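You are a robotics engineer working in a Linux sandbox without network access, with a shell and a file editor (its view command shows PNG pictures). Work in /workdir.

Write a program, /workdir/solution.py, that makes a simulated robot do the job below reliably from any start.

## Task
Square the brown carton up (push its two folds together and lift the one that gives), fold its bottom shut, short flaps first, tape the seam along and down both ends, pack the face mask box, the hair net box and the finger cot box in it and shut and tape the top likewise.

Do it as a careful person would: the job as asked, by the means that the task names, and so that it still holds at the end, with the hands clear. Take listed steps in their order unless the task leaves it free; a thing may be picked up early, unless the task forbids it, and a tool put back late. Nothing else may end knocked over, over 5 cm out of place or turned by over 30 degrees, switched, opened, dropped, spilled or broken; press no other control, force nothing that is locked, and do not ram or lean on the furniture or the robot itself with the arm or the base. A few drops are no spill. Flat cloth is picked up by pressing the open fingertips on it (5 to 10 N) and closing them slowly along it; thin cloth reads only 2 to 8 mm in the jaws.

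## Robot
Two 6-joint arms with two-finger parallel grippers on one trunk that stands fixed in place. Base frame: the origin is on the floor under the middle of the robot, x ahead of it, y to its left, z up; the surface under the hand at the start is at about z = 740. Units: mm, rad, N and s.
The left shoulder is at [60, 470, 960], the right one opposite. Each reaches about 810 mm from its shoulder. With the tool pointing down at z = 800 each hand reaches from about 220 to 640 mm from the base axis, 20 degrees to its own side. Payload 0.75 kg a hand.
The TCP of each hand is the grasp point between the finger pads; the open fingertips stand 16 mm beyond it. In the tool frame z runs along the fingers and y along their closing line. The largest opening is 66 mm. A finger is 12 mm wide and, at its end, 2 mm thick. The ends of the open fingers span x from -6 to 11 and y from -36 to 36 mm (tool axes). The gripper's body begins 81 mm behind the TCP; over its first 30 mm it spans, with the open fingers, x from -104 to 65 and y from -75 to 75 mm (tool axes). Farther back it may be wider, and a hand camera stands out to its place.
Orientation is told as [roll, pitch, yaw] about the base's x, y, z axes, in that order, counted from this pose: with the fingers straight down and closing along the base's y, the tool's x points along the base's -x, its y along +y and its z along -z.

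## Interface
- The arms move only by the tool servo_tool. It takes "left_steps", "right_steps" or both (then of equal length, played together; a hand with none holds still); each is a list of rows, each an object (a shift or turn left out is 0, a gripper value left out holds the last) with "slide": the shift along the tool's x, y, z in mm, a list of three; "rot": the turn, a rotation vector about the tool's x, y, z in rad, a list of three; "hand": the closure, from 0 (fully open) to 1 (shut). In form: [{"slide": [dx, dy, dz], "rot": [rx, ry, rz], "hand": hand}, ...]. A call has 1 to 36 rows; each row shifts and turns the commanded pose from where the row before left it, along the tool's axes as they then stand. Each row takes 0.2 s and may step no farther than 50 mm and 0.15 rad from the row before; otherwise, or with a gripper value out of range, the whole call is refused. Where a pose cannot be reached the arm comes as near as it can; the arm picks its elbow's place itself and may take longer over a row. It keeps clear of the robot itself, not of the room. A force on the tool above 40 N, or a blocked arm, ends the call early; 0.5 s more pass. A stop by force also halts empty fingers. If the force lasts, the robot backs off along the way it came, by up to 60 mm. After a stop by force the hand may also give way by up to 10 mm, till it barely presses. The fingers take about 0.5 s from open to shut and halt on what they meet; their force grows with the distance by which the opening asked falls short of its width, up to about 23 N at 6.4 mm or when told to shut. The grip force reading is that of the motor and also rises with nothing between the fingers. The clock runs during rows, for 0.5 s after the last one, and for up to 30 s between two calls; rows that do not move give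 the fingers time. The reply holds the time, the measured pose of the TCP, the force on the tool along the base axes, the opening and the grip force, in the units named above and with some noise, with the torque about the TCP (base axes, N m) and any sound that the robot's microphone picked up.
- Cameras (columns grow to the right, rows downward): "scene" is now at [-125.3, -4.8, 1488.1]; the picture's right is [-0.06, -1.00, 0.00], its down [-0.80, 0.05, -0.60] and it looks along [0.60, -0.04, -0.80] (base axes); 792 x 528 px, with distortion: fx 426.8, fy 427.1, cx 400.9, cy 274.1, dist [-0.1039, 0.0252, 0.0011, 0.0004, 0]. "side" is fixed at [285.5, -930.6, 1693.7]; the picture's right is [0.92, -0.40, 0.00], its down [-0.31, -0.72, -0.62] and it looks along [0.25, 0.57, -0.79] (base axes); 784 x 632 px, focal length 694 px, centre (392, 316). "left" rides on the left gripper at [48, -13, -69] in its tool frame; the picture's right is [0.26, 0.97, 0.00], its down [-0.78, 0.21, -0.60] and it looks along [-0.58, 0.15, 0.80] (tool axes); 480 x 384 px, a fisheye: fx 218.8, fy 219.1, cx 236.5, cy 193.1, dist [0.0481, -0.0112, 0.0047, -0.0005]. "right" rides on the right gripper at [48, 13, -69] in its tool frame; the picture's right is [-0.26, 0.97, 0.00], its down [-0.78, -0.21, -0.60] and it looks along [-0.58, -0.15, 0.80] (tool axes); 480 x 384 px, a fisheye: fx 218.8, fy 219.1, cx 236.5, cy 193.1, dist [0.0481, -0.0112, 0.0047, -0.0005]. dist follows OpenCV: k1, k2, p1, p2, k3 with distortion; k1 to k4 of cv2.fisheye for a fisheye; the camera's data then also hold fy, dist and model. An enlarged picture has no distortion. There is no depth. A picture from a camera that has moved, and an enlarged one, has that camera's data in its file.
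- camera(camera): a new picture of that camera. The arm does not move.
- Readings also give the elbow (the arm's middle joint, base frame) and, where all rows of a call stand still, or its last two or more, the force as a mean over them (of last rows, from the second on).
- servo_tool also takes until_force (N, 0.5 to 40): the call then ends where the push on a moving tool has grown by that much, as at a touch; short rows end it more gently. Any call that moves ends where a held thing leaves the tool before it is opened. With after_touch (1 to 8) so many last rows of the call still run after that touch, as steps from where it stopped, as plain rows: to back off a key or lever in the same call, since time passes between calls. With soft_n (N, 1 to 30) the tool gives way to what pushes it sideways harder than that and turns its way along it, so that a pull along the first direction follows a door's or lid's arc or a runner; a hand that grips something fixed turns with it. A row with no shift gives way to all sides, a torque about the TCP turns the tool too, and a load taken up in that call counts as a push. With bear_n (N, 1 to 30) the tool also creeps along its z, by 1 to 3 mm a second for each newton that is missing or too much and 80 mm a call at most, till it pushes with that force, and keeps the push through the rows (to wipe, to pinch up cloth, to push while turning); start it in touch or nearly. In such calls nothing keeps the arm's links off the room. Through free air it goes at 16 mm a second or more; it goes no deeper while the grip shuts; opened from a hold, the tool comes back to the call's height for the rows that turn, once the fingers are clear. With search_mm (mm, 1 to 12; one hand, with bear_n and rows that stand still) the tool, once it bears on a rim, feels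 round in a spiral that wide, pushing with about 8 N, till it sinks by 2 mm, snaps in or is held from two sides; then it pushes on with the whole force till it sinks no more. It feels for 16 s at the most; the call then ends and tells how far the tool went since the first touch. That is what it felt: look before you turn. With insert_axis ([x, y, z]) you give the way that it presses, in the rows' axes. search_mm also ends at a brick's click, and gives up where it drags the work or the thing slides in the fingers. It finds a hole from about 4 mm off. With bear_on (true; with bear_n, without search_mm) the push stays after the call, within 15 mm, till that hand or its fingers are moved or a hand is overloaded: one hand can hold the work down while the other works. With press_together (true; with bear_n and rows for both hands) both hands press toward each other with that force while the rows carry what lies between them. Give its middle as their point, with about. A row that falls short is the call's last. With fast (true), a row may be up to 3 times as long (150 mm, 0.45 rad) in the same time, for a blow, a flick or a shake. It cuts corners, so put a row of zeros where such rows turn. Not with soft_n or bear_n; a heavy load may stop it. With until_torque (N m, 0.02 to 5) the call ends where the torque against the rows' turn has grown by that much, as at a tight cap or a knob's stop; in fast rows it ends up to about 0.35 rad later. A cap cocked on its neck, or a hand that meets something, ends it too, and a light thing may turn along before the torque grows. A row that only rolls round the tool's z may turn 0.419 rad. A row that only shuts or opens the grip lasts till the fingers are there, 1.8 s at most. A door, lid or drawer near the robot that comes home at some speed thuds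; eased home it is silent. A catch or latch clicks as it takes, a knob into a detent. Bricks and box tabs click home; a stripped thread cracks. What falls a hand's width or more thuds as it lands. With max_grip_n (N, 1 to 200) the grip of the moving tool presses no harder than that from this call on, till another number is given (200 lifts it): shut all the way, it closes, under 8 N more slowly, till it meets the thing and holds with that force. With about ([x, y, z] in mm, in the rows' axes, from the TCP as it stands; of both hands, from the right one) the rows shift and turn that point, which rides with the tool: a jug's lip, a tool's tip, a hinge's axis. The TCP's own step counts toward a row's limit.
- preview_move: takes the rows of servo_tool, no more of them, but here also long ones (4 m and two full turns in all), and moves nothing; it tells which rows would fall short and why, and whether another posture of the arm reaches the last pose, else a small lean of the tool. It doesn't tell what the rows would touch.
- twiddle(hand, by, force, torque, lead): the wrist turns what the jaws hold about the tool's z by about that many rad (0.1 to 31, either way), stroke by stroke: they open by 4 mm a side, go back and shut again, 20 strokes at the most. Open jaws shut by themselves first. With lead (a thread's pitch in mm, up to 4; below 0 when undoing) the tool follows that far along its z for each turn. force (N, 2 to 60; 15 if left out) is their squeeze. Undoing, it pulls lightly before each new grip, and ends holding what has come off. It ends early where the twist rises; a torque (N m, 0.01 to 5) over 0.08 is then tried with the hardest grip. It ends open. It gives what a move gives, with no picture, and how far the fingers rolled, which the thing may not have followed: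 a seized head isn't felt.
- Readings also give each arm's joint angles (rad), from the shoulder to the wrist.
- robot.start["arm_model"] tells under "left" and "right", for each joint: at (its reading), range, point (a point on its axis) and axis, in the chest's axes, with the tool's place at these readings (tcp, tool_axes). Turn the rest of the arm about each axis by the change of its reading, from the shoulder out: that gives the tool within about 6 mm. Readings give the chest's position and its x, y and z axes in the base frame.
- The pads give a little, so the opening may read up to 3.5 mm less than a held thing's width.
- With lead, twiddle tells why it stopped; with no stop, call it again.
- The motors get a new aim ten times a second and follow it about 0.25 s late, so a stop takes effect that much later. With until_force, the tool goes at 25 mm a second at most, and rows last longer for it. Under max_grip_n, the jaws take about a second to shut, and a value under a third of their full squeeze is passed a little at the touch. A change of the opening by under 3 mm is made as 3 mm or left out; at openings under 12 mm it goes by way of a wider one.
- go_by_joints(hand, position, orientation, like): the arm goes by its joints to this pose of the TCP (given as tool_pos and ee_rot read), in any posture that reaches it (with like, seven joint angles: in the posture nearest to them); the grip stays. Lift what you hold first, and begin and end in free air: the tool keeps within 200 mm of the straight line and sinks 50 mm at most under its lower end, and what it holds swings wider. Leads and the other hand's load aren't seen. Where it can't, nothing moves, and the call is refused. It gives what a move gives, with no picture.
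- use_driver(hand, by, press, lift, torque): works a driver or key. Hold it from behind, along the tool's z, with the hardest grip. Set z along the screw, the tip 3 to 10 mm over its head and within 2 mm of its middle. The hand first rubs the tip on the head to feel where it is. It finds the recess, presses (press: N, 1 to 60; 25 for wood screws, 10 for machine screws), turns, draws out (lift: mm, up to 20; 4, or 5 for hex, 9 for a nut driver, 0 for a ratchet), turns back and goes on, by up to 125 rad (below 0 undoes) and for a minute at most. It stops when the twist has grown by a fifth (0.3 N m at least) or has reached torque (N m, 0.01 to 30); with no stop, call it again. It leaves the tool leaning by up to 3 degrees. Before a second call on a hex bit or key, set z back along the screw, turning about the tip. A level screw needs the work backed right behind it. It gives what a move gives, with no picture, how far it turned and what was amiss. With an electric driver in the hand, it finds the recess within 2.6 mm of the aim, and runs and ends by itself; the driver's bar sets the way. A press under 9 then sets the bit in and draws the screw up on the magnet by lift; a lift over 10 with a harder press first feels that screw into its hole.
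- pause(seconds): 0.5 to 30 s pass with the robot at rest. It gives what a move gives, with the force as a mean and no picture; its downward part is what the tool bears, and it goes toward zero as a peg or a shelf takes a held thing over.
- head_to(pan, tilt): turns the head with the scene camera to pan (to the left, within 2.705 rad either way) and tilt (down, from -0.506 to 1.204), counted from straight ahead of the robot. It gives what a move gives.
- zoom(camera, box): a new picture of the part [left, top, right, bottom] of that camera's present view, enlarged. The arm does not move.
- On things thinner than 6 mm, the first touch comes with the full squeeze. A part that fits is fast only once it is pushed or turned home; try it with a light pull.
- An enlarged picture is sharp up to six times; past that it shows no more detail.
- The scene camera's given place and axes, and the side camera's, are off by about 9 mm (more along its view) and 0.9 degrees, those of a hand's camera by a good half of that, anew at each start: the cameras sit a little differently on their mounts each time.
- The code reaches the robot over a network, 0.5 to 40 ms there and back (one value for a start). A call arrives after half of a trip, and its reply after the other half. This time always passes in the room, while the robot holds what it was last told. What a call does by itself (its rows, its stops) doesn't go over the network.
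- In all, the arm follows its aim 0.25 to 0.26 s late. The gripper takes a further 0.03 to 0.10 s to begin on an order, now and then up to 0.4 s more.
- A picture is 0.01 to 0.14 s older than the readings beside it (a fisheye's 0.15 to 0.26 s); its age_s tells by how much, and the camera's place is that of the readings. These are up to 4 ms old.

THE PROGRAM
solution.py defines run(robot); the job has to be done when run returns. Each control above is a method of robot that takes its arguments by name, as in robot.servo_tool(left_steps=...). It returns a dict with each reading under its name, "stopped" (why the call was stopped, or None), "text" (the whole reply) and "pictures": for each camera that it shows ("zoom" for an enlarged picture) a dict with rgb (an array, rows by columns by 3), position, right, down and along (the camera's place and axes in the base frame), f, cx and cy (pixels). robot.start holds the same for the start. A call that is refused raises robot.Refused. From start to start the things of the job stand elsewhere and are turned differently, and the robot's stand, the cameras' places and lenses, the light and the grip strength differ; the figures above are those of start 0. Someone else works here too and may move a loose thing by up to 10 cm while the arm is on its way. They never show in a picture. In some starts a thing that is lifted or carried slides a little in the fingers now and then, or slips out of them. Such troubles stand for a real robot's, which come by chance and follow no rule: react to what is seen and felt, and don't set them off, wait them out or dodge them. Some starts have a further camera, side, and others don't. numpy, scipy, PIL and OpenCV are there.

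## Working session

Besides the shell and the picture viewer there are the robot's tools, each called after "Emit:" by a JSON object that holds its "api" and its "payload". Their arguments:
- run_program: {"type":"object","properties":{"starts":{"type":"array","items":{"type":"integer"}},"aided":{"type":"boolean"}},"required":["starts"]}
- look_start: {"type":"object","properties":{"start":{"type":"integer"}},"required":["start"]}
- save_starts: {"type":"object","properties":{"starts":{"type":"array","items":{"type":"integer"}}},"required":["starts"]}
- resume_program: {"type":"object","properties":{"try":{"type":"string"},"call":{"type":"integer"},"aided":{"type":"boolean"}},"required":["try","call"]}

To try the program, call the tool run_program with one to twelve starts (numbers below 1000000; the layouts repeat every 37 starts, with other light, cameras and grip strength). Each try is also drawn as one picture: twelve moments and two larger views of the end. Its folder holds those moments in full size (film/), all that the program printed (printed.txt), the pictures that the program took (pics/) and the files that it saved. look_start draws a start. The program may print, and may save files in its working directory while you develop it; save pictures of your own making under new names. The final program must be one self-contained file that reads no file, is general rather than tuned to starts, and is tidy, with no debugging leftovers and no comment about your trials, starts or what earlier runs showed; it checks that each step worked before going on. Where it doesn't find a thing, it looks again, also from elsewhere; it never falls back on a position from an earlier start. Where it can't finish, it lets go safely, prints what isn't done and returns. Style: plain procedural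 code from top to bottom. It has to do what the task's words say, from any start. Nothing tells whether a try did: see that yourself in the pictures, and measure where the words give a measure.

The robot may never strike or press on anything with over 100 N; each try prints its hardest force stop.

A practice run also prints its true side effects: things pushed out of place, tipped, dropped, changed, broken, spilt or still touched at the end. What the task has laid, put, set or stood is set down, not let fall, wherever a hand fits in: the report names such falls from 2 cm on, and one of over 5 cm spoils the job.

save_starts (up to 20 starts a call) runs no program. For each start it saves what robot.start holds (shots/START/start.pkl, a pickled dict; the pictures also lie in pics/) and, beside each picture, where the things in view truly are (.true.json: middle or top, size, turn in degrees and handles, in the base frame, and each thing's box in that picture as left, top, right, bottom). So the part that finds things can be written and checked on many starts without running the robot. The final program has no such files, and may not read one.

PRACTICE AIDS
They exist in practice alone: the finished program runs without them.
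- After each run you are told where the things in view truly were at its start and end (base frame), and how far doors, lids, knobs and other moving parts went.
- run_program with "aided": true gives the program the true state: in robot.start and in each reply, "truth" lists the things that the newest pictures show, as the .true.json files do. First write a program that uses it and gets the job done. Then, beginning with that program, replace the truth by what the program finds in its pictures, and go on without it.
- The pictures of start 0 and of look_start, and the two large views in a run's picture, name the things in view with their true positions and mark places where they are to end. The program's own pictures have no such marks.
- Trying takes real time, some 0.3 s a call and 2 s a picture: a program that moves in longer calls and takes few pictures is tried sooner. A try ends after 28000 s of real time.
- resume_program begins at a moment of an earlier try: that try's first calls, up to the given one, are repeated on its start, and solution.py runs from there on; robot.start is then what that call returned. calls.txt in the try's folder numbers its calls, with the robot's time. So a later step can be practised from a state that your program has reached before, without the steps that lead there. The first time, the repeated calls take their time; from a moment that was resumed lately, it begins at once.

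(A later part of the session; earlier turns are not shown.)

View /workdir/view/m.png

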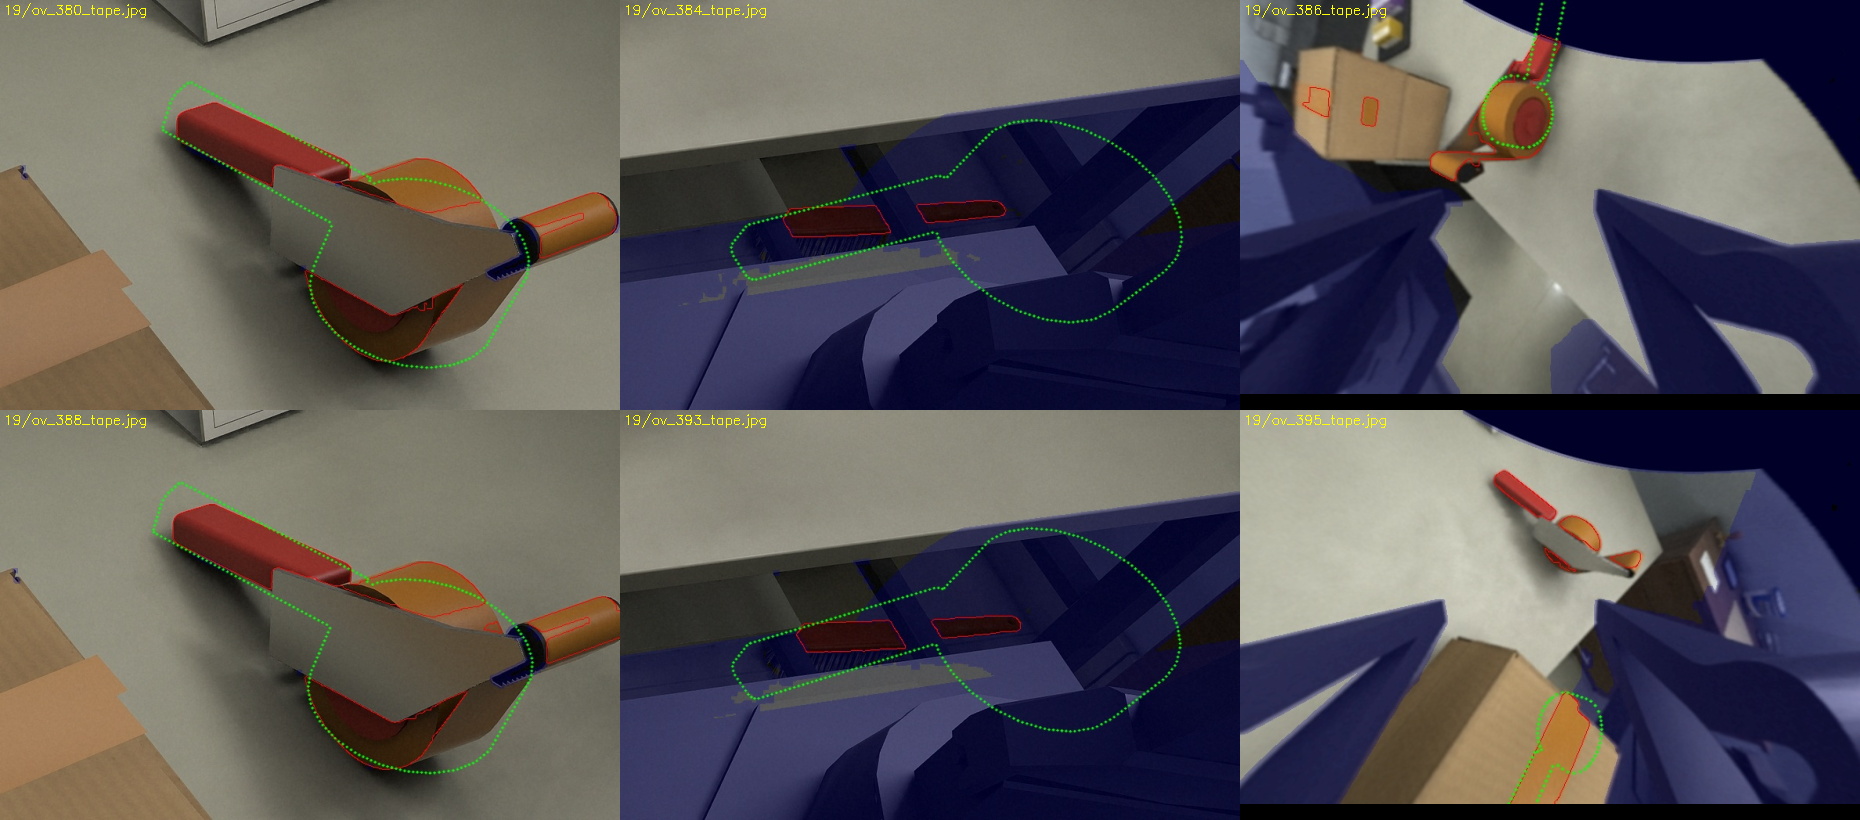

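```bash
cd /workdir; wc -l dev/base.py dev/v.py dev/f.py dev/cal.py dev/dbg.py dev/s1.py dev/s2.py dev/s3.py dev/s4.py dev/t1.py; cat mk.sh; cat dev/t1.py; cat dev/dbg.py
```

```text
   526 dev/base.py
   210 dev/v.py
   210 dev/f.py
    64 dev/cal.py
   233 dev/dbg.py
   323 dev/s1.py
   115 dev/s2.py
   285 dev/s3.py
   199 dev/s4.py
    56 dev/t1.py
  2221 total
#!/bin/bash
cd /workdir; cat dev/base.py dev/v.py dev/f.py dev/cal.py dev/dbg.py dev/s1.py dev/s2.py dev/s3.py dev/s4.py "$@" > solution.py; python3 -m py_compile solution.py; python3 -m pyflakes solution.py 2>/dev/null | head

def retried(times, action, *arguments):
    for left in range(times)[::-1]:
        try:
            return action(*arguments)
        except Failed as why:
            if not left:
                raise
            print('once more, because', why); say(S['n'], 'AGAIN', why)


def prepare():
    S['things']['clutter'] = upright((450, 0, TABLE), X, (300, 900, 70))
    park(*HANDS)
    face_table()
    views = []
    for _ in range(2):
        survey(views)
        find_things()
        map_table()
        S['work'] = work_place()
        lay_out(*S['work'])
    S['rest'] = gun_rest()


def square(grips):
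    park(*HANDS)
    lock_square(*square_up(lay_out(*S['work']), *next(grips)))


def shut(z, creased):
    park(*HANDS)
    c, e, shear, flaps = find_standing(z, (42 * creased, 0, 0, 0))
    fold_short_flaps(c, e, creased)
    fold_long_flaps(c, e)
    park('right')
    S['tacked'] = False


def test(robot):
    if 'STATE' in globals():
        restore(robot)
        exec(PATCH)
    else:
        begin(robot)
    stages = [prepare, lambda: retried(4, square, iter(((10, 15), (8.5, 20), (11.5, 18), (10, 22)))), lambda: stand_up(*S['work']), lambda: shut(BOTTOM_UP, True),
              lambda: retried(3, tape, BOTTOM_UP, 'rest'), lambda: flip(*S['work']), lambda: [retried(5, pack, name) for name in BOXES if name not in S['packed']],
              lambda: shut(UPRIGHT, False), lambda: retried(3, tape, UPRIGHT, 'home'), lambda: park(*HANDS)]
    first = S.get('stage', -1) + 1
    for S['stage'] in range(first, LAST_STAGE + 1):
        say(S.get('n', 0), 'MARK', S['stage'])
        stages[S['stage']]()
    print('done')


LAST_STAGE, PATCH = 9, ''

import pickle, os, warnings
warnings.simplefilter('ignore')
LOG = []
np.set_printoptions(suppress=True, linewidth=200)
CAL = {11: {'left': ([-2.5, 3.5, 3.8, -.6, .4, 0], [-.76, .08, -.77, 1.17, 2.25, 2.62]), 'right': ([.3, .1, -8, -.1, .2, -.1], [-.15, -.21, .19, .71, -.04, -4.69])},
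       36: {'left': ([5, -.9, -1.4, -.1, -.5, .1], [.33, .66, -.87, -.75, .37, -.86]), 'right': ([2.5, 4.1, -8.2, 0, -.4, 0], [.53, -.33, .62, -.02, -1.82, 2.93])},
       33: {'left': ([.4, 1.7, -4.4, .1, -.7, -.1], [-1.18, -.37, -.09, 3.51, .57, -.05]), 'right': ([-3, 5.2, 3.2, .6, -.2, .1], [2.34, -.94, 1.34, -5.34, -2.64, 1.6])}}


def use_cal(n):
    for h in HANDS:
        S['mount'][h], S['bias'][h] = vec(*CAL[n][h][0]), np.radians(CAL[n][h][1])
        resync(h)


def log_reply(r):
    S['n'] = S.get('n', 0) + 1
    LOG.append(({k: v for k, v in r.items() if k != 'pictures'}, None, pickle.dumps({k: v for k, v in S.items() if k not in ('robot', 'last', 'pics', 'truth', 'picture', 'known')})))
    if 'truth' in r:
        S['truth'] = r['truth']
        S.setdefault('known', {}).update({t['name']: t for t in r['truth']})
    for x in r.get('text', '').split('\n'):
        if 'out of reach' in x:
            say('REACH', S['n'], x[:5], x[x.find('(row'):][:70])
    if r.get('stopped'):
        say('STOP', S['n'], r['stopped'])
    for k in r:
        if 'heard' in k or 'short' in k:
            say('[%s]' % (r[k] if k == 'heard' else k))


def snap(cam, box=None):
    r = take(S['robot'].camera(camera=cam) if box is None else S['robot'].zoom(camera=cam, box=[int(v) for v in box]))
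    return r['pictures'][cam if box is None else 'zoom']


def truth(name=None):
    t = {x['name'].replace('brown carton ', ''): x for x in S.get('truth') or S['robot'].start.get('truth', [])}
    return t if name is None else t.get(name)


def angles():
    t = truth()
    return ' '.join('%s=%.0f' % (''.join(w[0] for w in n.split()[:2]), x['now']) for n, x in sorted(t.items()) if 'now' in x)


def st(tag, hands=HANDS):
    out = '%d %s' % (S.get('n', 0), tag)
    for h in hands:
        p, R = pose(h)
        out += ' | %s p%s e%s r%.1f F%s w%.0f' % (h[0], np.round(p).astype(int), np.round(p - aim(h)[0]).astype(int), np.degrees(np.linalg.norm(rotv(R @ aim(h)[1].T))), np.round(force(h)).astype(int), width(h))
    say(' '.join(out.split()).replace('[ ', '['))


def save_log():
    pickle.dump(LOG, open('log.pkl', 'wb')); open('notes.txt', 'w').write('\n'.join(SAID) + '\n')


def view(c, half=170, cam='side'):
    if 'cam_' + cam not in S:
        S['cam_' + cam] = {k: v for k, v in (S['robot'].start.get('pictures', {}).get(cam) or snap(cam)).items() if k != 'rgb'}
    u = project(S['cam_' + cam], c)
    return snap(cam, [max(0, u[0] - half), max(0, u[1] - half * 0.8), min(784, u[0] + half), min(632 if cam == 'side' else 528, u[1] + half * 0.8)])


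def restore(robot):
    import base64
    S.update(pickle.loads(base64.b64decode(STATE)))
    S['robot'], S['last'] = robot, robot.start
    if 'left_tool_pos' not in robot.start:
        S['last'] = pickle.loads(base64.b64decode(LAST))


def run(robot):
    try:
        test(robot)
    except Failed as why:
        print('FAILED', S.get('n'), why); say('FAILED', why)
    finally:
        save_log()



def true_carton():
    """Centre, axes (left to right, front to back, top to bottom), shear, flap angles from the truth."""
    t = truth()
    shear = next(t[n]['now'] if n != 'back wall' else 180 - t[n]['now'] for n in ('left wall', 'right wall', 'back wall') if n in t)
    d = vec(math.cos(math.radians(shear)), math.sin(math.radians(shear)), 0)
    A, B = [], []
    for name, along, mid, half in (('front', X, -d * 85, 51), ('right', d, X * 120, 47), ('back', -X, d * 85, 51), ('left', -d, -X * 120, 47)):
        mid = mid + np.cross(along, Z) * 1.75
        if name + ' wall' in t:
            A.append(mid); B.append(t[name + ' wall']['centre'])
        for end, s in (('top', -1), ('bottom', 1)):
            if '%s %s flap' % (name, end) in t:
                A.append(mid + Z * s * half); B.append(t['%s %s flap' % (name, end)]['pivot'])
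    A, B = np.array(A), np.array(B, float)
    R = Rotation.align_vectors(B - B.mean(0), A - A.mean(0))[0].as_matrix()
    return B.mean(0) - R @ A.mean(0), R, shear


def cs():
    c, R, shear = true_carton()
    t = truth()
    f = lambda end: '/'.join('%.0f' % t['%s %s flap' % (n, end)]['now'] if '%s %s flap' % (n, end) in t else '-' for n in ('left', 'right', 'front', 'back'))
    return 'c%s yaw%.0f e_z%.2f b%s sh%.0f B%s T%s' % (c.round().astype(int), math.degrees(math.atan2(R[1, 0], R[0, 0])), R[2, 0], R[:, 2].round(2), shear, f('bottom'), f('top'))


def short():
    s = cs()
    return s[:s.index('e_z')] + s[s.index('sh'):]


def stand():
    """Centre and level axes of the standing carton, e towards the right and a away from the robot."""
    c, C, th = true_carton()
    e = unit(C[:, 0] * vec(1, 1, 0))
    e = e if e[1] < 0 else -e
    return c, e, np.cross(Z, e)


def note(tag, hands=()):
    try:
        s = short()
    except Exception:
        s = ''
    st(tag + ' ' + s, hands)



SAID = []


def say(*a):
    SAID.append(' '.join(' '.join(str(x) for x in a).split()).replace('[ ', '['))


def overlay(pic, shapes, seen=None, covers=[]):
    im = pic['rgb'][:, :, ::-1].copy(); m = pic['clear'] < .5; im[m] = im[m] // 4 * 3; im[m, 0] += 40
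    if seen is not None:
        im[cv2.Canny(np.uint8(seen > .5) * 255, 50, 150) > 0] = (0, 0, 255)
    i, j, t, n = rim(shapes, covers); U = np.vstack(shapes)
    for u in U[i] + (U[j] - U[i]) * t:
        cv2.circle(im, np.int32(u * 8), 9, (0, 255, 0), -1, cv2.LINE_AA, 3)
    return im


def seen_note(name, eye, pic, solids, seen_in, x, bad, doubt):
    out = ''
    try:
        if name == 'carton':
            out = short()
        elif name.endswith('box'):
            out = 'err%s' % (x[:2] - truth(name)['centre'][:2]).round()
        elif name == 'tape gun':
            out = 'err%s' % (x[:2] + (level(heading(x[2])) @ vec(-33.5, -10, 0))[:2] - truth('red tape gun')['centre'][:2]).round()
    except Exception:
        pass
    say(S['n'], 'SEEN', name, eye or '', np.round(x).astype(int), 'bad%.2f' % bad, 'd%.1f' % max(doubt[:2]), out)
    cv2.imwrite('ov_%03d_%s.jpg' % (S['n'], name.split()[0]), overlay(pic, drawn(pic, solids), seen_in(pic)))


def cal_note(x, views, sightings, misfit):
    say(S['n'], 'CAL', len(sightings), '/', len(views), 'rms%.2f' % np.sqrt(np.mean(misfit(x)[len(x):] ** 2)), 'scene', x[:6].round(1), 'L', x[12:18].round(1), 'R', x[24:30].round(1))


def plan_note(tag, place, cost, merit):
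    say(S['n'], 'PLAN', tag, np.round(place).astype(int), 'cost%.2f' % cost(place), np.round([min(1, m) for m in merit(place)], 1))


def gun_state(g):
    o, M = g
    return 'th%.0f psi%.0f sp%s' % (math.degrees(math.atan2(-M[0, 0], M[2, 0])), math.degrees(math.asin(M[1, 0])), (M.T @ (PIVOT - o)).round().astype(int))


def gnote(c, e, st):
    try:
        (p, R), (o, M) = pose('right'), true_gun()
        B = np.array([e, np.cross(Z, e), Z])
        cc = true_carton()[0]
        say(S['n'], *np.round(st).astype(int), '>', *(B @ (p + R @ (o + M @ ROLLER) - cc - Z * 52.75)).round().astype(int), gun_state((o, M)).split(' sp')[0], 'c', *(B @ (cc - c)).round().astype(int)[:2])
    except Exception:
        pass


def gun_note(pic, grip, bad, placed):
    out = ''
    try:
        (o, M), (o2, M2) = true_gun(), gun_in_hand(grip)
        out = 'true %s rollerr%s' % (gun_state((o, M)), (M.T @ (o2 + M2 @ ROLLER - o - M @ ROLLER)).round().astype(int))
    except Exception:
        pass
    say(S['n'], 'GUN', grip.round().astype(int), 'bad%.2f' % bad, out)
    cv2.imwrite('ov_%03d_gun.jpg' % S['n'], overlay(pic, drawn(pic, gun_solids(*placed(grip))), gun_in(pic), drawn(pic, gun_covers(*placed(grip)))))


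def tape_note(pic, P, unlike):
    say(S['n'], 'TAPE', *(unlike * 100).astype(int)[::max(1, len(unlike) // 15)], 'min', int(unlike.min() * 100))
    im = pic['rgb'][:, :, ::-1].copy()
    for u in project(pic, P[:, [2, 16, 30]]).reshape(-1, 2):
        cv2.circle(im, np.int32(u), 1, (0, 255, 0), -1)
    cv2.imwrite('ov_%03d_tape.jpg' % S['n'], im)


def held_note(name, pic, shapes, x, bad, centre):
    t = truth(name + ' box')
    say(S['n'], 'HELD', name, x.round().astype(int), 'bad%.2f' % bad, 'err%s' % (centre - t['centre']).round() if t else '')
    cv2.imwrite('ov_%03d_held.jpg' % S['n'], overlay(pic, shapes, box_in(pic, name)))


def bnote(tag, name, hand):
    t = truth(name + ' box')
    out = tag
    if t:
        p, R = pose(hand)
        out += ' b%s in%s' % (vec(*t['centre']).astype(int), (R.T @ (t['centre'] - p)).round().astype(int))
    try:
        out += ' ' + short()[:28]
    except Exception:
        pass
    say(S['n'], ' '.join(out.split()), 'F%s w%.0f' % (force(hand).round().astype(int), width(hand)))


def true_gun():
    t = truth('red tape gun')
    p, R = pose('right')
    d = unit(vec(*t['centre']) - t['handles'][0])
    w = unit(np.cross(d, R[:, 1]))
    u = turn(w, -10.25) @ d
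    G = np.column_stack([u, np.cross(w, u), w])
    hub = (vec(*t['centre']) + t['handles'][0]) / 2 + G @ vec(80.5, 18.5, 0)
    return R.T @ (hub - p), R.T @ G
```

```bash
cd /workdir; cat dev/base.py
```

```text
import math
import numpy as np
import cv2
from scipy.spatial.transform import Rotation
from scipy.optimize import least_squares
from scipy.sparse.csgraph import shortest_path

S = {}
HANDS = ('left', 'right')
SIDE = {'left': 1.0, 'right': -1.0}
DOWN = np.diag([-1.0, 1.0, -1.0])
X, Y, Z = np.eye(3)
NOTHING = np.zeros(3)
TABLE, UPRIGHT, BOTTOM_UP = 740.0, 793.0, 876.0
LIMITS = np.array([[-3.054, 3.054], [-1.815, 1.221], [0.035, 2.82], [-3.054, 3.054], [-1.832, 2.199], [-3.054, 3.054]])
GIVE = np.array([0.0, 2.6, 3.0, 12.0, 11.0, 12.0]) / 1000
SOFT = np.array([11.5, 3.5, 5.0, 12.0, 10.0, 20.0]) / 1000
DRAG = np.array([1.5, 6.0, 5.0, 1.5, 1.5, 3.0]) / 1000


class Failed(Exception):
    pass


# ---------------------------------------------------------------- geometry

def vec(*a):
    return np.array(a, float)


def cos(deg):
    return math.cos(math.radians(deg))


def sin(deg):
    return math.sin(math.radians(deg))


def heading(deg):
    return vec(cos(deg), sin(deg), 0)


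def azimuth(v):
    return math.degrees(math.atan2(v[1], v[0]))


def unit(v):
    v = np.asarray(v, float)
    return v / np.linalg.norm(v)


def rotm(v):
    return cv2.Rodrigues(np.asarray(v, float))[0]


def rotv(R):
    return Rotation.from_matrix(R).as_rotvec()


def turn(axis, deg):
    return rotm(unit(axis) * math.radians(deg))


def frame(z, y=None, x=None):
    """Tool axes with the fingers along z, and y or x as near to the given direction as can be."""
    z = unit(z)
    x = unit(np.cross(y, z)) if y is not None else unit(x - z * np.dot(x, z))
    return np.column_stack([x, np.cross(z, x), z])


def lean(n, deg):
    """Tool axes leaning back toward the level direction n, with the jaws closing across it and the camera below."""
    return frame(-n * sin(deg) - Z * cos(deg), x=n * cos(deg) - Z * sin(deg))


def shifted(pose, d):
    return pose[0] + d, pose[1]


def backed(pose, mm):
    return shifted(pose, -pose[1][:, 2] * mm)


def homeward(hand, p):
    """The level direction from p to a shoulder."""
    return unit(vec(60 - p[0], 470 * SIDE[hand] - p[1], 0))


def reaching(hand, p, deg):
    """The pose with the fingertips at p and the hand leaning back toward its shoulder."""
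    return tip(p, lean(homeward(hand, p), deg))


def in_line(hand, p, y):
    """The pose with the fingertips at p, closing along y, and in the arm's upright plane, so that the forearm need not roll."""
    at = p, None
    for _ in range(2):
        z = np.cross(y, np.cross(Z, homeward(hand, at[0])))
        at = tip(p, frame(-z * np.sign(z[2]), y=y))
    return at


def slab(centre, axes, half):
    """A block: its middle, its three axes as rows and its half sizes."""
    return np.asarray(centre, float), np.asarray(axes, float), np.asarray(half, float)


def upright(centre, d, half):
    return slab(centre, [d, np.cross(Z, d), Z], half)


def between(a, b, t):
    return a[0] + (b[0] - a[0]) * t, a[1] @ rotm(rotv(a[1].T @ b[1]) * t)


def rows_needed(a, b, step, spin):
    return max(1, math.ceil(max(np.linalg.norm(b[0] - a[0]) / step, np.linalg.norm(rotv(a[1].T @ b[1])) / spin) - 1e-6))


def tip(p, R, off=(2.5, 0, 16)):
    """The pose that puts a point of the tool, by default the fingertips' middle, at p."""
    return np.asarray(p, float) - R @ np.array(off, float), R


# ---------------------------------------------------------------- the arms' kinematics

def arm_points(hand, q):
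    """Shoulder, elbow, wrist, TCP, tool axes and joint axes for six joint angles."""
    s = -SIDE[hand]
    shoulder = vec(60, 470 * SIDE[hand], 960)
    upper = rotm(Z * s * q[0]) @ rotm(Y * q[1])
    elbow = shoulder + upper @ vec(59.55, 0, 300)
    fore = upper @ rotm(Y * (q[2] - math.pi / 2))
    wrist = elbow + fore[:, 0] * 300
    bent = fore @ rotm(X * s * q[3]) @ rotm(Y * q[4])
    R = bent @ rotm(X * s * q[5])
    tool = np.column_stack([-R[:, 2], R[:, 1], R[:, 0]])
    axes = np.array([Z * s, upper[:, 1], upper[:, 1], fore[:, 0] * s, bent[:, 1], bent[:, 0] * s])
    return shoulder, elbow, wrist, wrist + 199.8 * tool[:, 2], tool, axes


def tool_at(hand, q):
    return arm_points(hand, q)[3:5]


def arm_joints(hand, p, R, like=None):
    """Joint angles for a pose, with the elbow up and the wrist nearest to like; None if out of reach."""
    s = -SIDE[hand]
    w = p - 199.8 * R[:, 2] - vec(60, 470 * SIDE[hand], 960)
    az, r = math.atan2(w[1], w[0]), math.hypot(w[0], w[1])
    d, a = np.linalg.norm(w), 305.85
    if not 60 < d < a + 300:
        return None
    q1 = math.atan2(r, w[2]) - math.acos((a * a + d * d - 300 ** 2) / (2 * a * d)) - 0.19595
    q2 = math.pi - math.acos((a * a + 300 ** 2 - d * d) / (2 * a * 300)) + 0.19595
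    M = (rotm(Z * az) @ rotm(Y * (q1 + q2 - math.pi / 2))).T @ np.column_stack([R[:, 2], R[:, 1], -R[:, 0]])
    q4 = math.acos(np.clip(M[0, 0], -1, 1))
    both = [vec(s * az, q1, q2, s * math.atan2(k * M[1, 0], -k * M[2, 0]), k * q4, s * math.atan2(k * M[0, 1], k * M[0, 2])) for k in (1, -1)]
    q = both[0] if like is None else min(both, key=lambda q: np.abs(q - like).sum())
    if like is not None and q4 < 0.03 and abs(like[4]) < 1:
        q[3:] = like[3], q[4] * math.cos(q[3] - like[3]), like[5] + (q[3] + q[5] - like[3] - like[5] + math.pi) % (2 * math.pi) - math.pi
    return q


def margin(q):
    """How far, in rad, the joints are from their limits and the arm from its full stretch."""
    return -9.0 if q is None else min((q - LIMITS[:, 0]).min(), (LIMITS[:, 1] - q).min(), q[2] - 0.25)


def in_reach(hand, pose):
    """The pose, leant toward the shoulder about the tool's working point, by 15 degrees at most, if the arm needs that to get there."""
    p, R = pose
    point = p + R @ S['point'][hand]
    for _ in range(50):
        q = arm_joints(hand, p, R)
        if q is not None and q[2] > 0.48 and q[1] < 1.16:
            break
        M = turn(np.cross(p - 199.8 * R[:, 2] - point, vec(60, 470 * SIDE[hand], 960) - point), 0.3)
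        p, R = point + M @ (p - point), M @ R
    return p, R


def easy(hand, pose):
    """The joint angles for a pose with the least twist in the wrist."""
    both = [arm_joints(hand, *in_reach(hand, pose), vec(0, 0, 0, 0, k * 9, 0)) for k in (1, -1)]
    if both[0] is None:
        raise Failed('the %s hand cannot reach %s' % (hand, np.round(pose[0])))
    return min(both, key=lambda q: abs(q[3]) + abs(q[5]) + 9 * (margin(q) < 0))


def slack(hand, poses):
    """The least margin along a row of poses, also from a straight wrist, and the joint angles, for the better wrist posture."""
    best, poses = (-9.0, []), [in_reach(hand, pose) for pose in poses]
    for k in (9, -9):
        way = [vec(0, 0, 0, 0, k, 0)]
        for pose in poses:
            way.append(arm_joints(hand, *pose, way[-1]))
            if way[-1] is None:
                return best
        way = np.unwrap(way[1:], axis=0)
        bend = way[:, 4] * np.exp(1j * way[:, 3])
        least = min(*map(margin, way), np.abs(np.linspace(bend, np.r_[bend[1:], bend[-1]], 9)).min())
        if least > best[0]:
            best = (least, way)
    return best


def sag(hand, q):
    """How far the soft joints give under the weight of the arm and its load."""
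    shoulder, elbow, wrist, p, R, axes = arm_points(hand, q)
    mass, centre = S['load'][hand]
    weights = [(0.8, shoulder * 0.3 + elbow * 0.7, 1), (0.73, elbow * 0.45 + wrist * 0.55, 2), (0.12, wrist + R[:, 2] * 45, 4),
               (0.6, p + R @ vec(-10, 0, -100), 5), (mass, p + R @ centre, 5)]
    torque = np.zeros(6)
    for m, c, last in weights:
        arms = c - np.array([shoulder, shoulder, elbow, wrist, wrist, wrist])
        torque[:last + 1] += (m * 0.00981 * (arms[:, 0] * axes[:, 1] - arms[:, 1] * axes[:, 0]))[:last + 1]
    return GIVE * torque


def strain(hand, q, push):
    """How far beyond its place the arm must be aimed for the fingertips to push with a force."""
    shoulder, elbow, wrist, p, R, axes = arm_points(hand, q)
    arms = p + R @ S['point'][hand] - np.array([shoulder, shoulder, elbow, wrist, wrist, wrist])
    return SOFT * (np.cross(arms, push) * axes).sum(1) / 1000


# ---------------------------------------------------------------- readings and motion

def take(reply):
    if 'left_tool_pos' in reply:
        S['last'] = reply
    S['heard'] += reply.get('heard', '').split(', ')
    log_reply(reply)
    return reply


def read_pose(hand):
    r = S['last']
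    return np.array(r[hand + '_tool_pos'], float), Rotation.from_euler('xyz', r[hand + '_ee_rot']).as_matrix() @ DOWN


def joints(hand):
    """The true joint angles: the readings with their calibrated offsets."""
    return np.delete(np.array(S['last'][hand + '_joint angles'], float), 2) + S['bias'][hand]


def pose(hand):
    return tool_at(hand, joints(hand))


def force(hand):
    return np.array(S['last'][hand + '_wrist_force'], float)


def width(hand):
    return S['last'][hand + '_grip_width']


def aim(hand):
    return tool_at(hand, S['q'][hand])


def lag(hand):
    """How far a hand's working point is behind its aim."""
    (p, R), (p2, R2) = pose(hand), aim(hand)
    return p2 - p + (R2 - R) @ S['point'][hand]


def resync(*hands):
    """Takes the arms' present places as their aims, as the servo does after a stop."""
    for h in hands:
        S['q'][h], S['sent'][h], S['lead'][h], S['push'][h] = joints(h), read_pose(h), np.zeros(6), np.zeros(3)


def begin(robot):
    S.update(robot=robot, last=robot.start, heard=[], things=dict(FIXED), loose=set(HANDS), scene=np.zeros(6), fallen=set(), side=1)
    for key in ('q', 'sent', 'lead', 'push', 'bias', 'mount', 'load', 'point', 'held', 'white', 'place', 'size', 'packed'):
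        S[key] = {}
    for h in HANDS:
        S['bias'][h], S['mount'][h] = np.zeros(6), np.zeros(6)
        unload(h)
        resync(h)


def holding(hand):
    return len(S['held'][hand]) > 0


def unload(hand):
    S['load'][hand], S['point'][hand], S['held'][hand] = (0.0, np.zeros(3)), Z * 16, np.zeros((0, 4))


def jump(hand, q):
    """Goes by the joints to true joint angles, which also ties the servo's aim to ours."""
    order = q - S['bias'][hand] - sag(hand, q)
    p, R = tool_at(hand, order)
    rpy = Rotation.from_matrix(R @ DOWN).as_euler('xyz')
    try:
        reply = take(S['robot'].go_by_joints(hand=hand, position=p.tolist(), orientation=rpy.tolist(), like=np.insert(order, 2, 0).tolist()))
    except S['robot'].Refused as why:
        raise Failed('a move was refused: %s' % why)
    resync(*HANDS if reply['stopped'] else [hand])
    if reply['stopped']:
        raise Failed('a move was stopped: ' + reply['stopped'])
    S['q'][hand], S['sent'][hand], S['loose'] = arm_joints(hand, *tool_at(hand, q), joints(hand)), (p, R), S['loose'] - {hand}


def drive(ways, grip=None, push=None, **options):
    """Plays equally long lists of true joint angles, allowing for offsets, sag and friction."""
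    orders = {}
    for h, way in ways.items():
        orders[h] = [S['sent'][h]]
        pushes = np.linspace(S['push'][h], (push or {}).get(h, S['push'][h]), len(way) + 1)[1:]
        for q, S['push'][h] in zip(way, pushes):
            change = q - S['q'][h]
            limit = np.maximum(DRAG, np.abs(S['lead'][h]) - 0.2 * np.abs(change).max())
            S['lead'][h], S['q'][h] = np.clip(S['lead'][h] + 2 * change, -limit, limit), q
            orders[h].append(tool_at(h, q - S['bias'][h] - sag(h, q) + strain(h, q, S['push'][h]) + S['lead'][h]))
    rows = {h: [] for h in ways}
    for k in range(len(next(iter(ways.values())))):
        n = max(rows_needed(o[k], o[k + 1], 49, 0.148) for o in orders.values())
        for h, o in orders.items():
            for i in range(n):
                (p, R), (p2, R2) = between(o[k], o[k + 1], i / n), between(o[k], o[k + 1], (i + 1) / n)
                rows[h].append({'slide': (R.T @ (p2 - p)).tolist(), 'rot': rotv(R.T @ R2).tolist()})
    for h in ways:
        S['sent'][h] = orders[h][-1]
        if grip and h in grip:
            rows[h][0]['hand'] = float(np.clip(1 - grip[h] / 66, 0, 1))
    total = len(next(iter(rows.values())))
    size = math.ceil(total / math.ceil(total / 36))
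    for first in range(0, total, size):
        reply = take(S['robot'].servo_tool(**{h + '_steps': r[first:first + size] for h, r in rows.items()}, **options))
        if reply['stopped']:
            resync(*HANDS)
            raise Failed('a move was stopped: ' + reply['stopped'])
        S['loose'] |= {h for h in ways if h + ' hand out of reach' in reply['text']}
    for h in ways:
        if rows_needed(read_pose(h), S['sent'][h], 110, 0.4) > 1:
            resync(h)
            S['loose'].add(h)
            raise Failed('the %s arm fell short' % h)
        if abs(joints(h)[3] - S['q'][h][3]) > 1.6:
            S['q'][h] = arm_joints(h, *aim(h), joints(h))


def move(left=None, right=None, step=35, spin=0.13, rest=0, **options):
    """Takes the hands along straight lines through lists of poses (p, R), in step with each other."""
    goals = {h: [in_reach(h, p) for p in w] for h, w in (('left', left), ('right', right)) if w is not None}
    at = {h: aim(h) for h in goals}
    ways = {h: [S['q'][h]] for h in goals}
    for k in range(max(len(w) for w in goals.values())):
        to = {h: w[min(k, len(w) - 1)] for h, w in goals.items()}
        n = max(rows_needed(at[h], to[h], step, spin) for h in goals)
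        for h in goals:
            for i in range(n):
                q = arm_joints(h, *between(at[h], to[h], (i + 1) / n), ways[h][-1])
                if margin(q) < 0 or abs(q[5] - ways[h][-1][5]) > 4:
                    raise Failed('the %s hand cannot reach %s' % (h, np.round(to[h][0])) + ' %s %s' % (ways[h][-1].round(2), q))
                ways[h].append(q)
        at = to
    drive({h: w[1:] + w[-1:] * rest for h, w in ways.items()}, **options)


def go(hand, *poses, grip=None, push=None, **options):
    move(**{hand: poses}, grip=None if grip is None else {hand: grip}, push=None if push is None else {hand: push}, **options)


def glide(left=None, right=None, pace=0.09, rest=0, **options):
    """Takes the arms along straight lines in joint space through lists of joint angles."""
    goals = {h: list(w) for h, w in (('left', left), ('right', right)) if w is not None}
    ways = {h: [S['q'][h]] for h in goals}
    for k in range(max(len(w) for w in goals.values())):
        legs = {h: (ways[h][-1], w[min(k, len(w) - 1)]) for h, w in goals.items()}
        n = max(1, math.ceil(max(np.abs((b - a) * vec(1, 1, 1, 0.7, 0.8, 0.7)).max() for a, b in legs.values()) / pace))
        for h, (a, b) in legs.items():
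            ways[h] += [a + (b - a) * (i + 1) / n for i in range(n)]
    drive({h: w[1:] + w[-1:] * rest for h, w in ways.items()}, **options)


def jaws(hand, opening, **options):
    drive({hand: [S['q'][hand]]}, grip={hand: opening}, **options)


def settle(*hands, within=1.5):
    """Nudges free hands till they rest where they are aimed."""
    for _ in range(4):
        off = [h for h in hands if np.linalg.norm(pose(h)[0] - aim(h)[0]) > within]
        if not off:
            return
        for h in off:
            S['lead'][h] = np.clip(S['lead'][h] + np.clip(arm_joints(h, *aim(h), joints(h)) - joints(h), -0.02, 0.02) * 0.9, -0.035, 0.035)
        drive({h: [S['q'][h]] * 2 for h in off})


# ---------------------------------------------------------------- free ways

FIXED = {'table': upright((500, 0, TABLE - 100), X, (900, 1500, 100)), 'stand': upright((-100, 0, 700), X, (245, 700, 165)),
         'mast': upright((-200, 0, 1200), X, (150, 90, 500)), 'back': upright((900, -300, 800), X, (190, 700, 170))}
FINGER = vec((2.5, 1, 11, 6), (2.5, 5, -4, 10), (2, 11, -30, 19), (2, 6, -58, 24))
GRIPPER = vec(*[(0, y, -93, 21) for y in (-57, -20, 20, 57)], (-52, 0, -120, 27), (-90, 0, -120, 27), (46, -13, -86, 21), (46, 13, -86, 21),
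              (0, 0, -135, 35), (0, 0, -170, 35), *[(x, y, -88, 11) for x in (-12, 12) for y in (-67, 67)])


def balls(hand, q, opening=None, held=True):
    """Rows of x, y, z and radius that cover an arm, its gripper and what it holds."""
    shoulder, elbow, wrist, p, R, _ = arm_points(hand, q)
    finger = FINGER + vec(0, (width(hand) if opening is None else opening) / 2, 0, 0)
    tool = np.vstack([finger, finger * vec(1, -1, 1, 1), GRIPPER, S['held'][hand][:None if held else 0]])
    tool[:, :3] = p + tool[:, :3] @ R.T
    fore = np.linspace(np.r_[wrist, 36], np.r_[elbow, 45], 7)
    return np.vstack([tool, fore, np.linspace(np.r_[shoulder * 0.4 + elbow * 0.6, 50], np.r_[shoulder - Z * 10, 65], 3)])


def gap_to(B, blocks):
    """The least distance between balls and blocks."""
    C, A, H = (np.array(v) for v in zip(*blocks))
    out = np.abs(np.einsum('mij,nmj->nmi', A, B[:, None, :3] - C)) - H
    return (np.linalg.norm(np.maximum(out, 0), axis=2) + np.minimum(out.max(2), 0) - B[:, 3:]).min()


def gap_between(A, B):
    return (np.linalg.norm(A[:, None, :3] - B[:, :3], axis=2) - A[:, 3:] - B[:, 3]).min()


def clearance(B, there):
    """How far an arm's balls are from the things, from the other arm's balls, and its hand from its own shoulder."""
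    return min(gap_to(B[:-2], list(S['things'].values())), gap_between(B, there), gap_between(B[:-10], B[-3:]))


def ease(hand, poses, opening=60, ignore=('carton', 'table')):
    """How comfortably an arm passes through poses, from 0 (at a joint's limit, or touching something) to 1; and its first joint angles."""
    least, way = slack(hand, poses)
    if least < 0:
        return least, None
    B = np.array([balls(hand, q, opening)[:-3] for q in way])
    gap = gap_to(np.vstack(B), [block for name, block in S['things'].items() if name not in ignore])
    return min(1, least / 0.2, (gap + 4) / 24, (B[:, 8:, 2] - B[:, 8:, 3] - TABLE).min() / 15), way[0]


def free_way(hand, goal):
    """Joint angles through which the arm gets to its goal clear of the things and of the other arm."""
    other = HANDS[hand == 'left']
    there, rng = balls(other, S['q'][other]), np.random.default_rng(0)
    ends = [S['q'][hand], goal]
    end_balls = [balls(hand, q) for q in ends]
    end_gaps = [clearance(B, there) for B in end_balls]

    def free(q):
        B = balls(hand, q)
        return clearance(B, there) > min([30] + [g - 3 + 0.15 * np.abs(B - E).max() for g, E in zip(end_gaps, end_balls)])

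    nodes = list(ends)
    for q in ends:
        for back, up in ((60, 0), (0, 60), (120, 30), (60, 120), (0, 200), (140, 140)):
            nodes.append(arm_joints(hand, *shifted(backed(tool_at(hand, q), back), Z * up), q))
    for spread in (0, 0.25, 0.5, 0.8):
        nodes += [ends[0] + (goal - ends[0]) * rng.random() + (rng.normal(0, 1, 6) - vec(0, 1, 0, 0, 0, 0)) * spread for _ in range(40 * bool(spread))]
        nodes = ends + [q for q in nodes[2:] if margin(q) > 0 and free(q)]
        cost = np.linalg.norm((np.array(nodes)[:, None] - nodes) * vec(1, 1, 1, 0.5, 0.6, 0.4), axis=2) + 0.15
        passed = set()
        for _ in range(300):
            before = shortest_path(cost, indices=0, return_predecessors=True)[1]
            if before[1] < 0:
                break
            way = [1]
            while way[0]:
                way.insert(0, before[way[0]])
            for i, j in set(zip(way, way[1:])) - passed:
                between_them = np.linspace(nodes[i], nodes[j], int(np.abs(nodes[i] - nodes[j]).max() / 0.04) + 3)[1:-1]
                if not all(free(q) for q in rng.permutation(between_them)):
                    cost[i, j] = cost[j, i] = 0
                    break
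                passed.add((i, j))
            else:
                return [nodes[i] for i in way[1:]]
    raise Failed('no free way for the %s arm' % hand)


def travel(hand, to, grip=None, pace=0.1, rest=0):
    """Takes a hand through free air to a pose or to joint angles. The stretch where the wrist is straight is left to the joints."""
    def along(way, rest=0):
        glide(**{hand: way}, pace=pace, rest=rest, grip=None if grip is None else {hand: grip}, push={hand: NOTHING})

    goal, way = easy(hand, to) if isinstance(to, tuple) else to, []
    if hand in S['loose']:
        jump(hand, joints(hand))
    nodes = [S['q'][hand]] + free_way(hand, goal)
    for a, b in zip(nodes, nodes[1:]):
        straight = [q for q in np.linspace(a, b, 60) if abs(q[4]) < 0.2]
        if straight:
            along(way + straight[:1])
            for q in np.linspace(straight[0], straight[-1], int(np.abs(straight[-1] - straight[0]).max() / 0.7) + 2)[1:]:
                jump(hand, q)
            way = []
        way.append(b)
    along(way, rest)
    if np.abs(joints(hand) - goal).max() > 0.25 or hand in S['loose']:
        jump(hand, goal)


def enter(hand, poses, **options):
    """Takes a hand to the first of some poses, in the posture from which it best gets through the others."""
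    least, way = slack(hand, poses)
    if least < 0:
        raise Failed('the %s hand cannot reach %s' % (hand, np.round(poses[0][0])))
    travel(hand, way[0], **options)


def park(*hands):
    """Takes hands to the side, out of the scene camera's view."""
    for h in hands:
        goal = easy(h, reaching(h, vec(340, 560 * SIDE[h], 1060), 0))
        if np.abs(goal - S['q'][h]).max() > 0.15:
            travel(h, goal, pace=0.12)


def withdraw(*hands):
    """Opens empty hands where they are near something, backs them off and parks them."""
    for h in hands:
        if gap_to(balls(h, joints(h))[:-10], list(S['things'].values())) < 25:
            go(h, aim(h), grip=min(66, width(h) + 25), rest=2, push=NOTHING)
            ways = [backed(aim(h), 60), shifted(backed(aim(h), 30), Z * 50), shifted(aim(h), Z * 50)]
            go(h, max(ways, key=lambda to: min(0.05, margin(arm_joints(h, *in_reach(h, to), S['q'][h])))), step=12)
    park(*hands)
```

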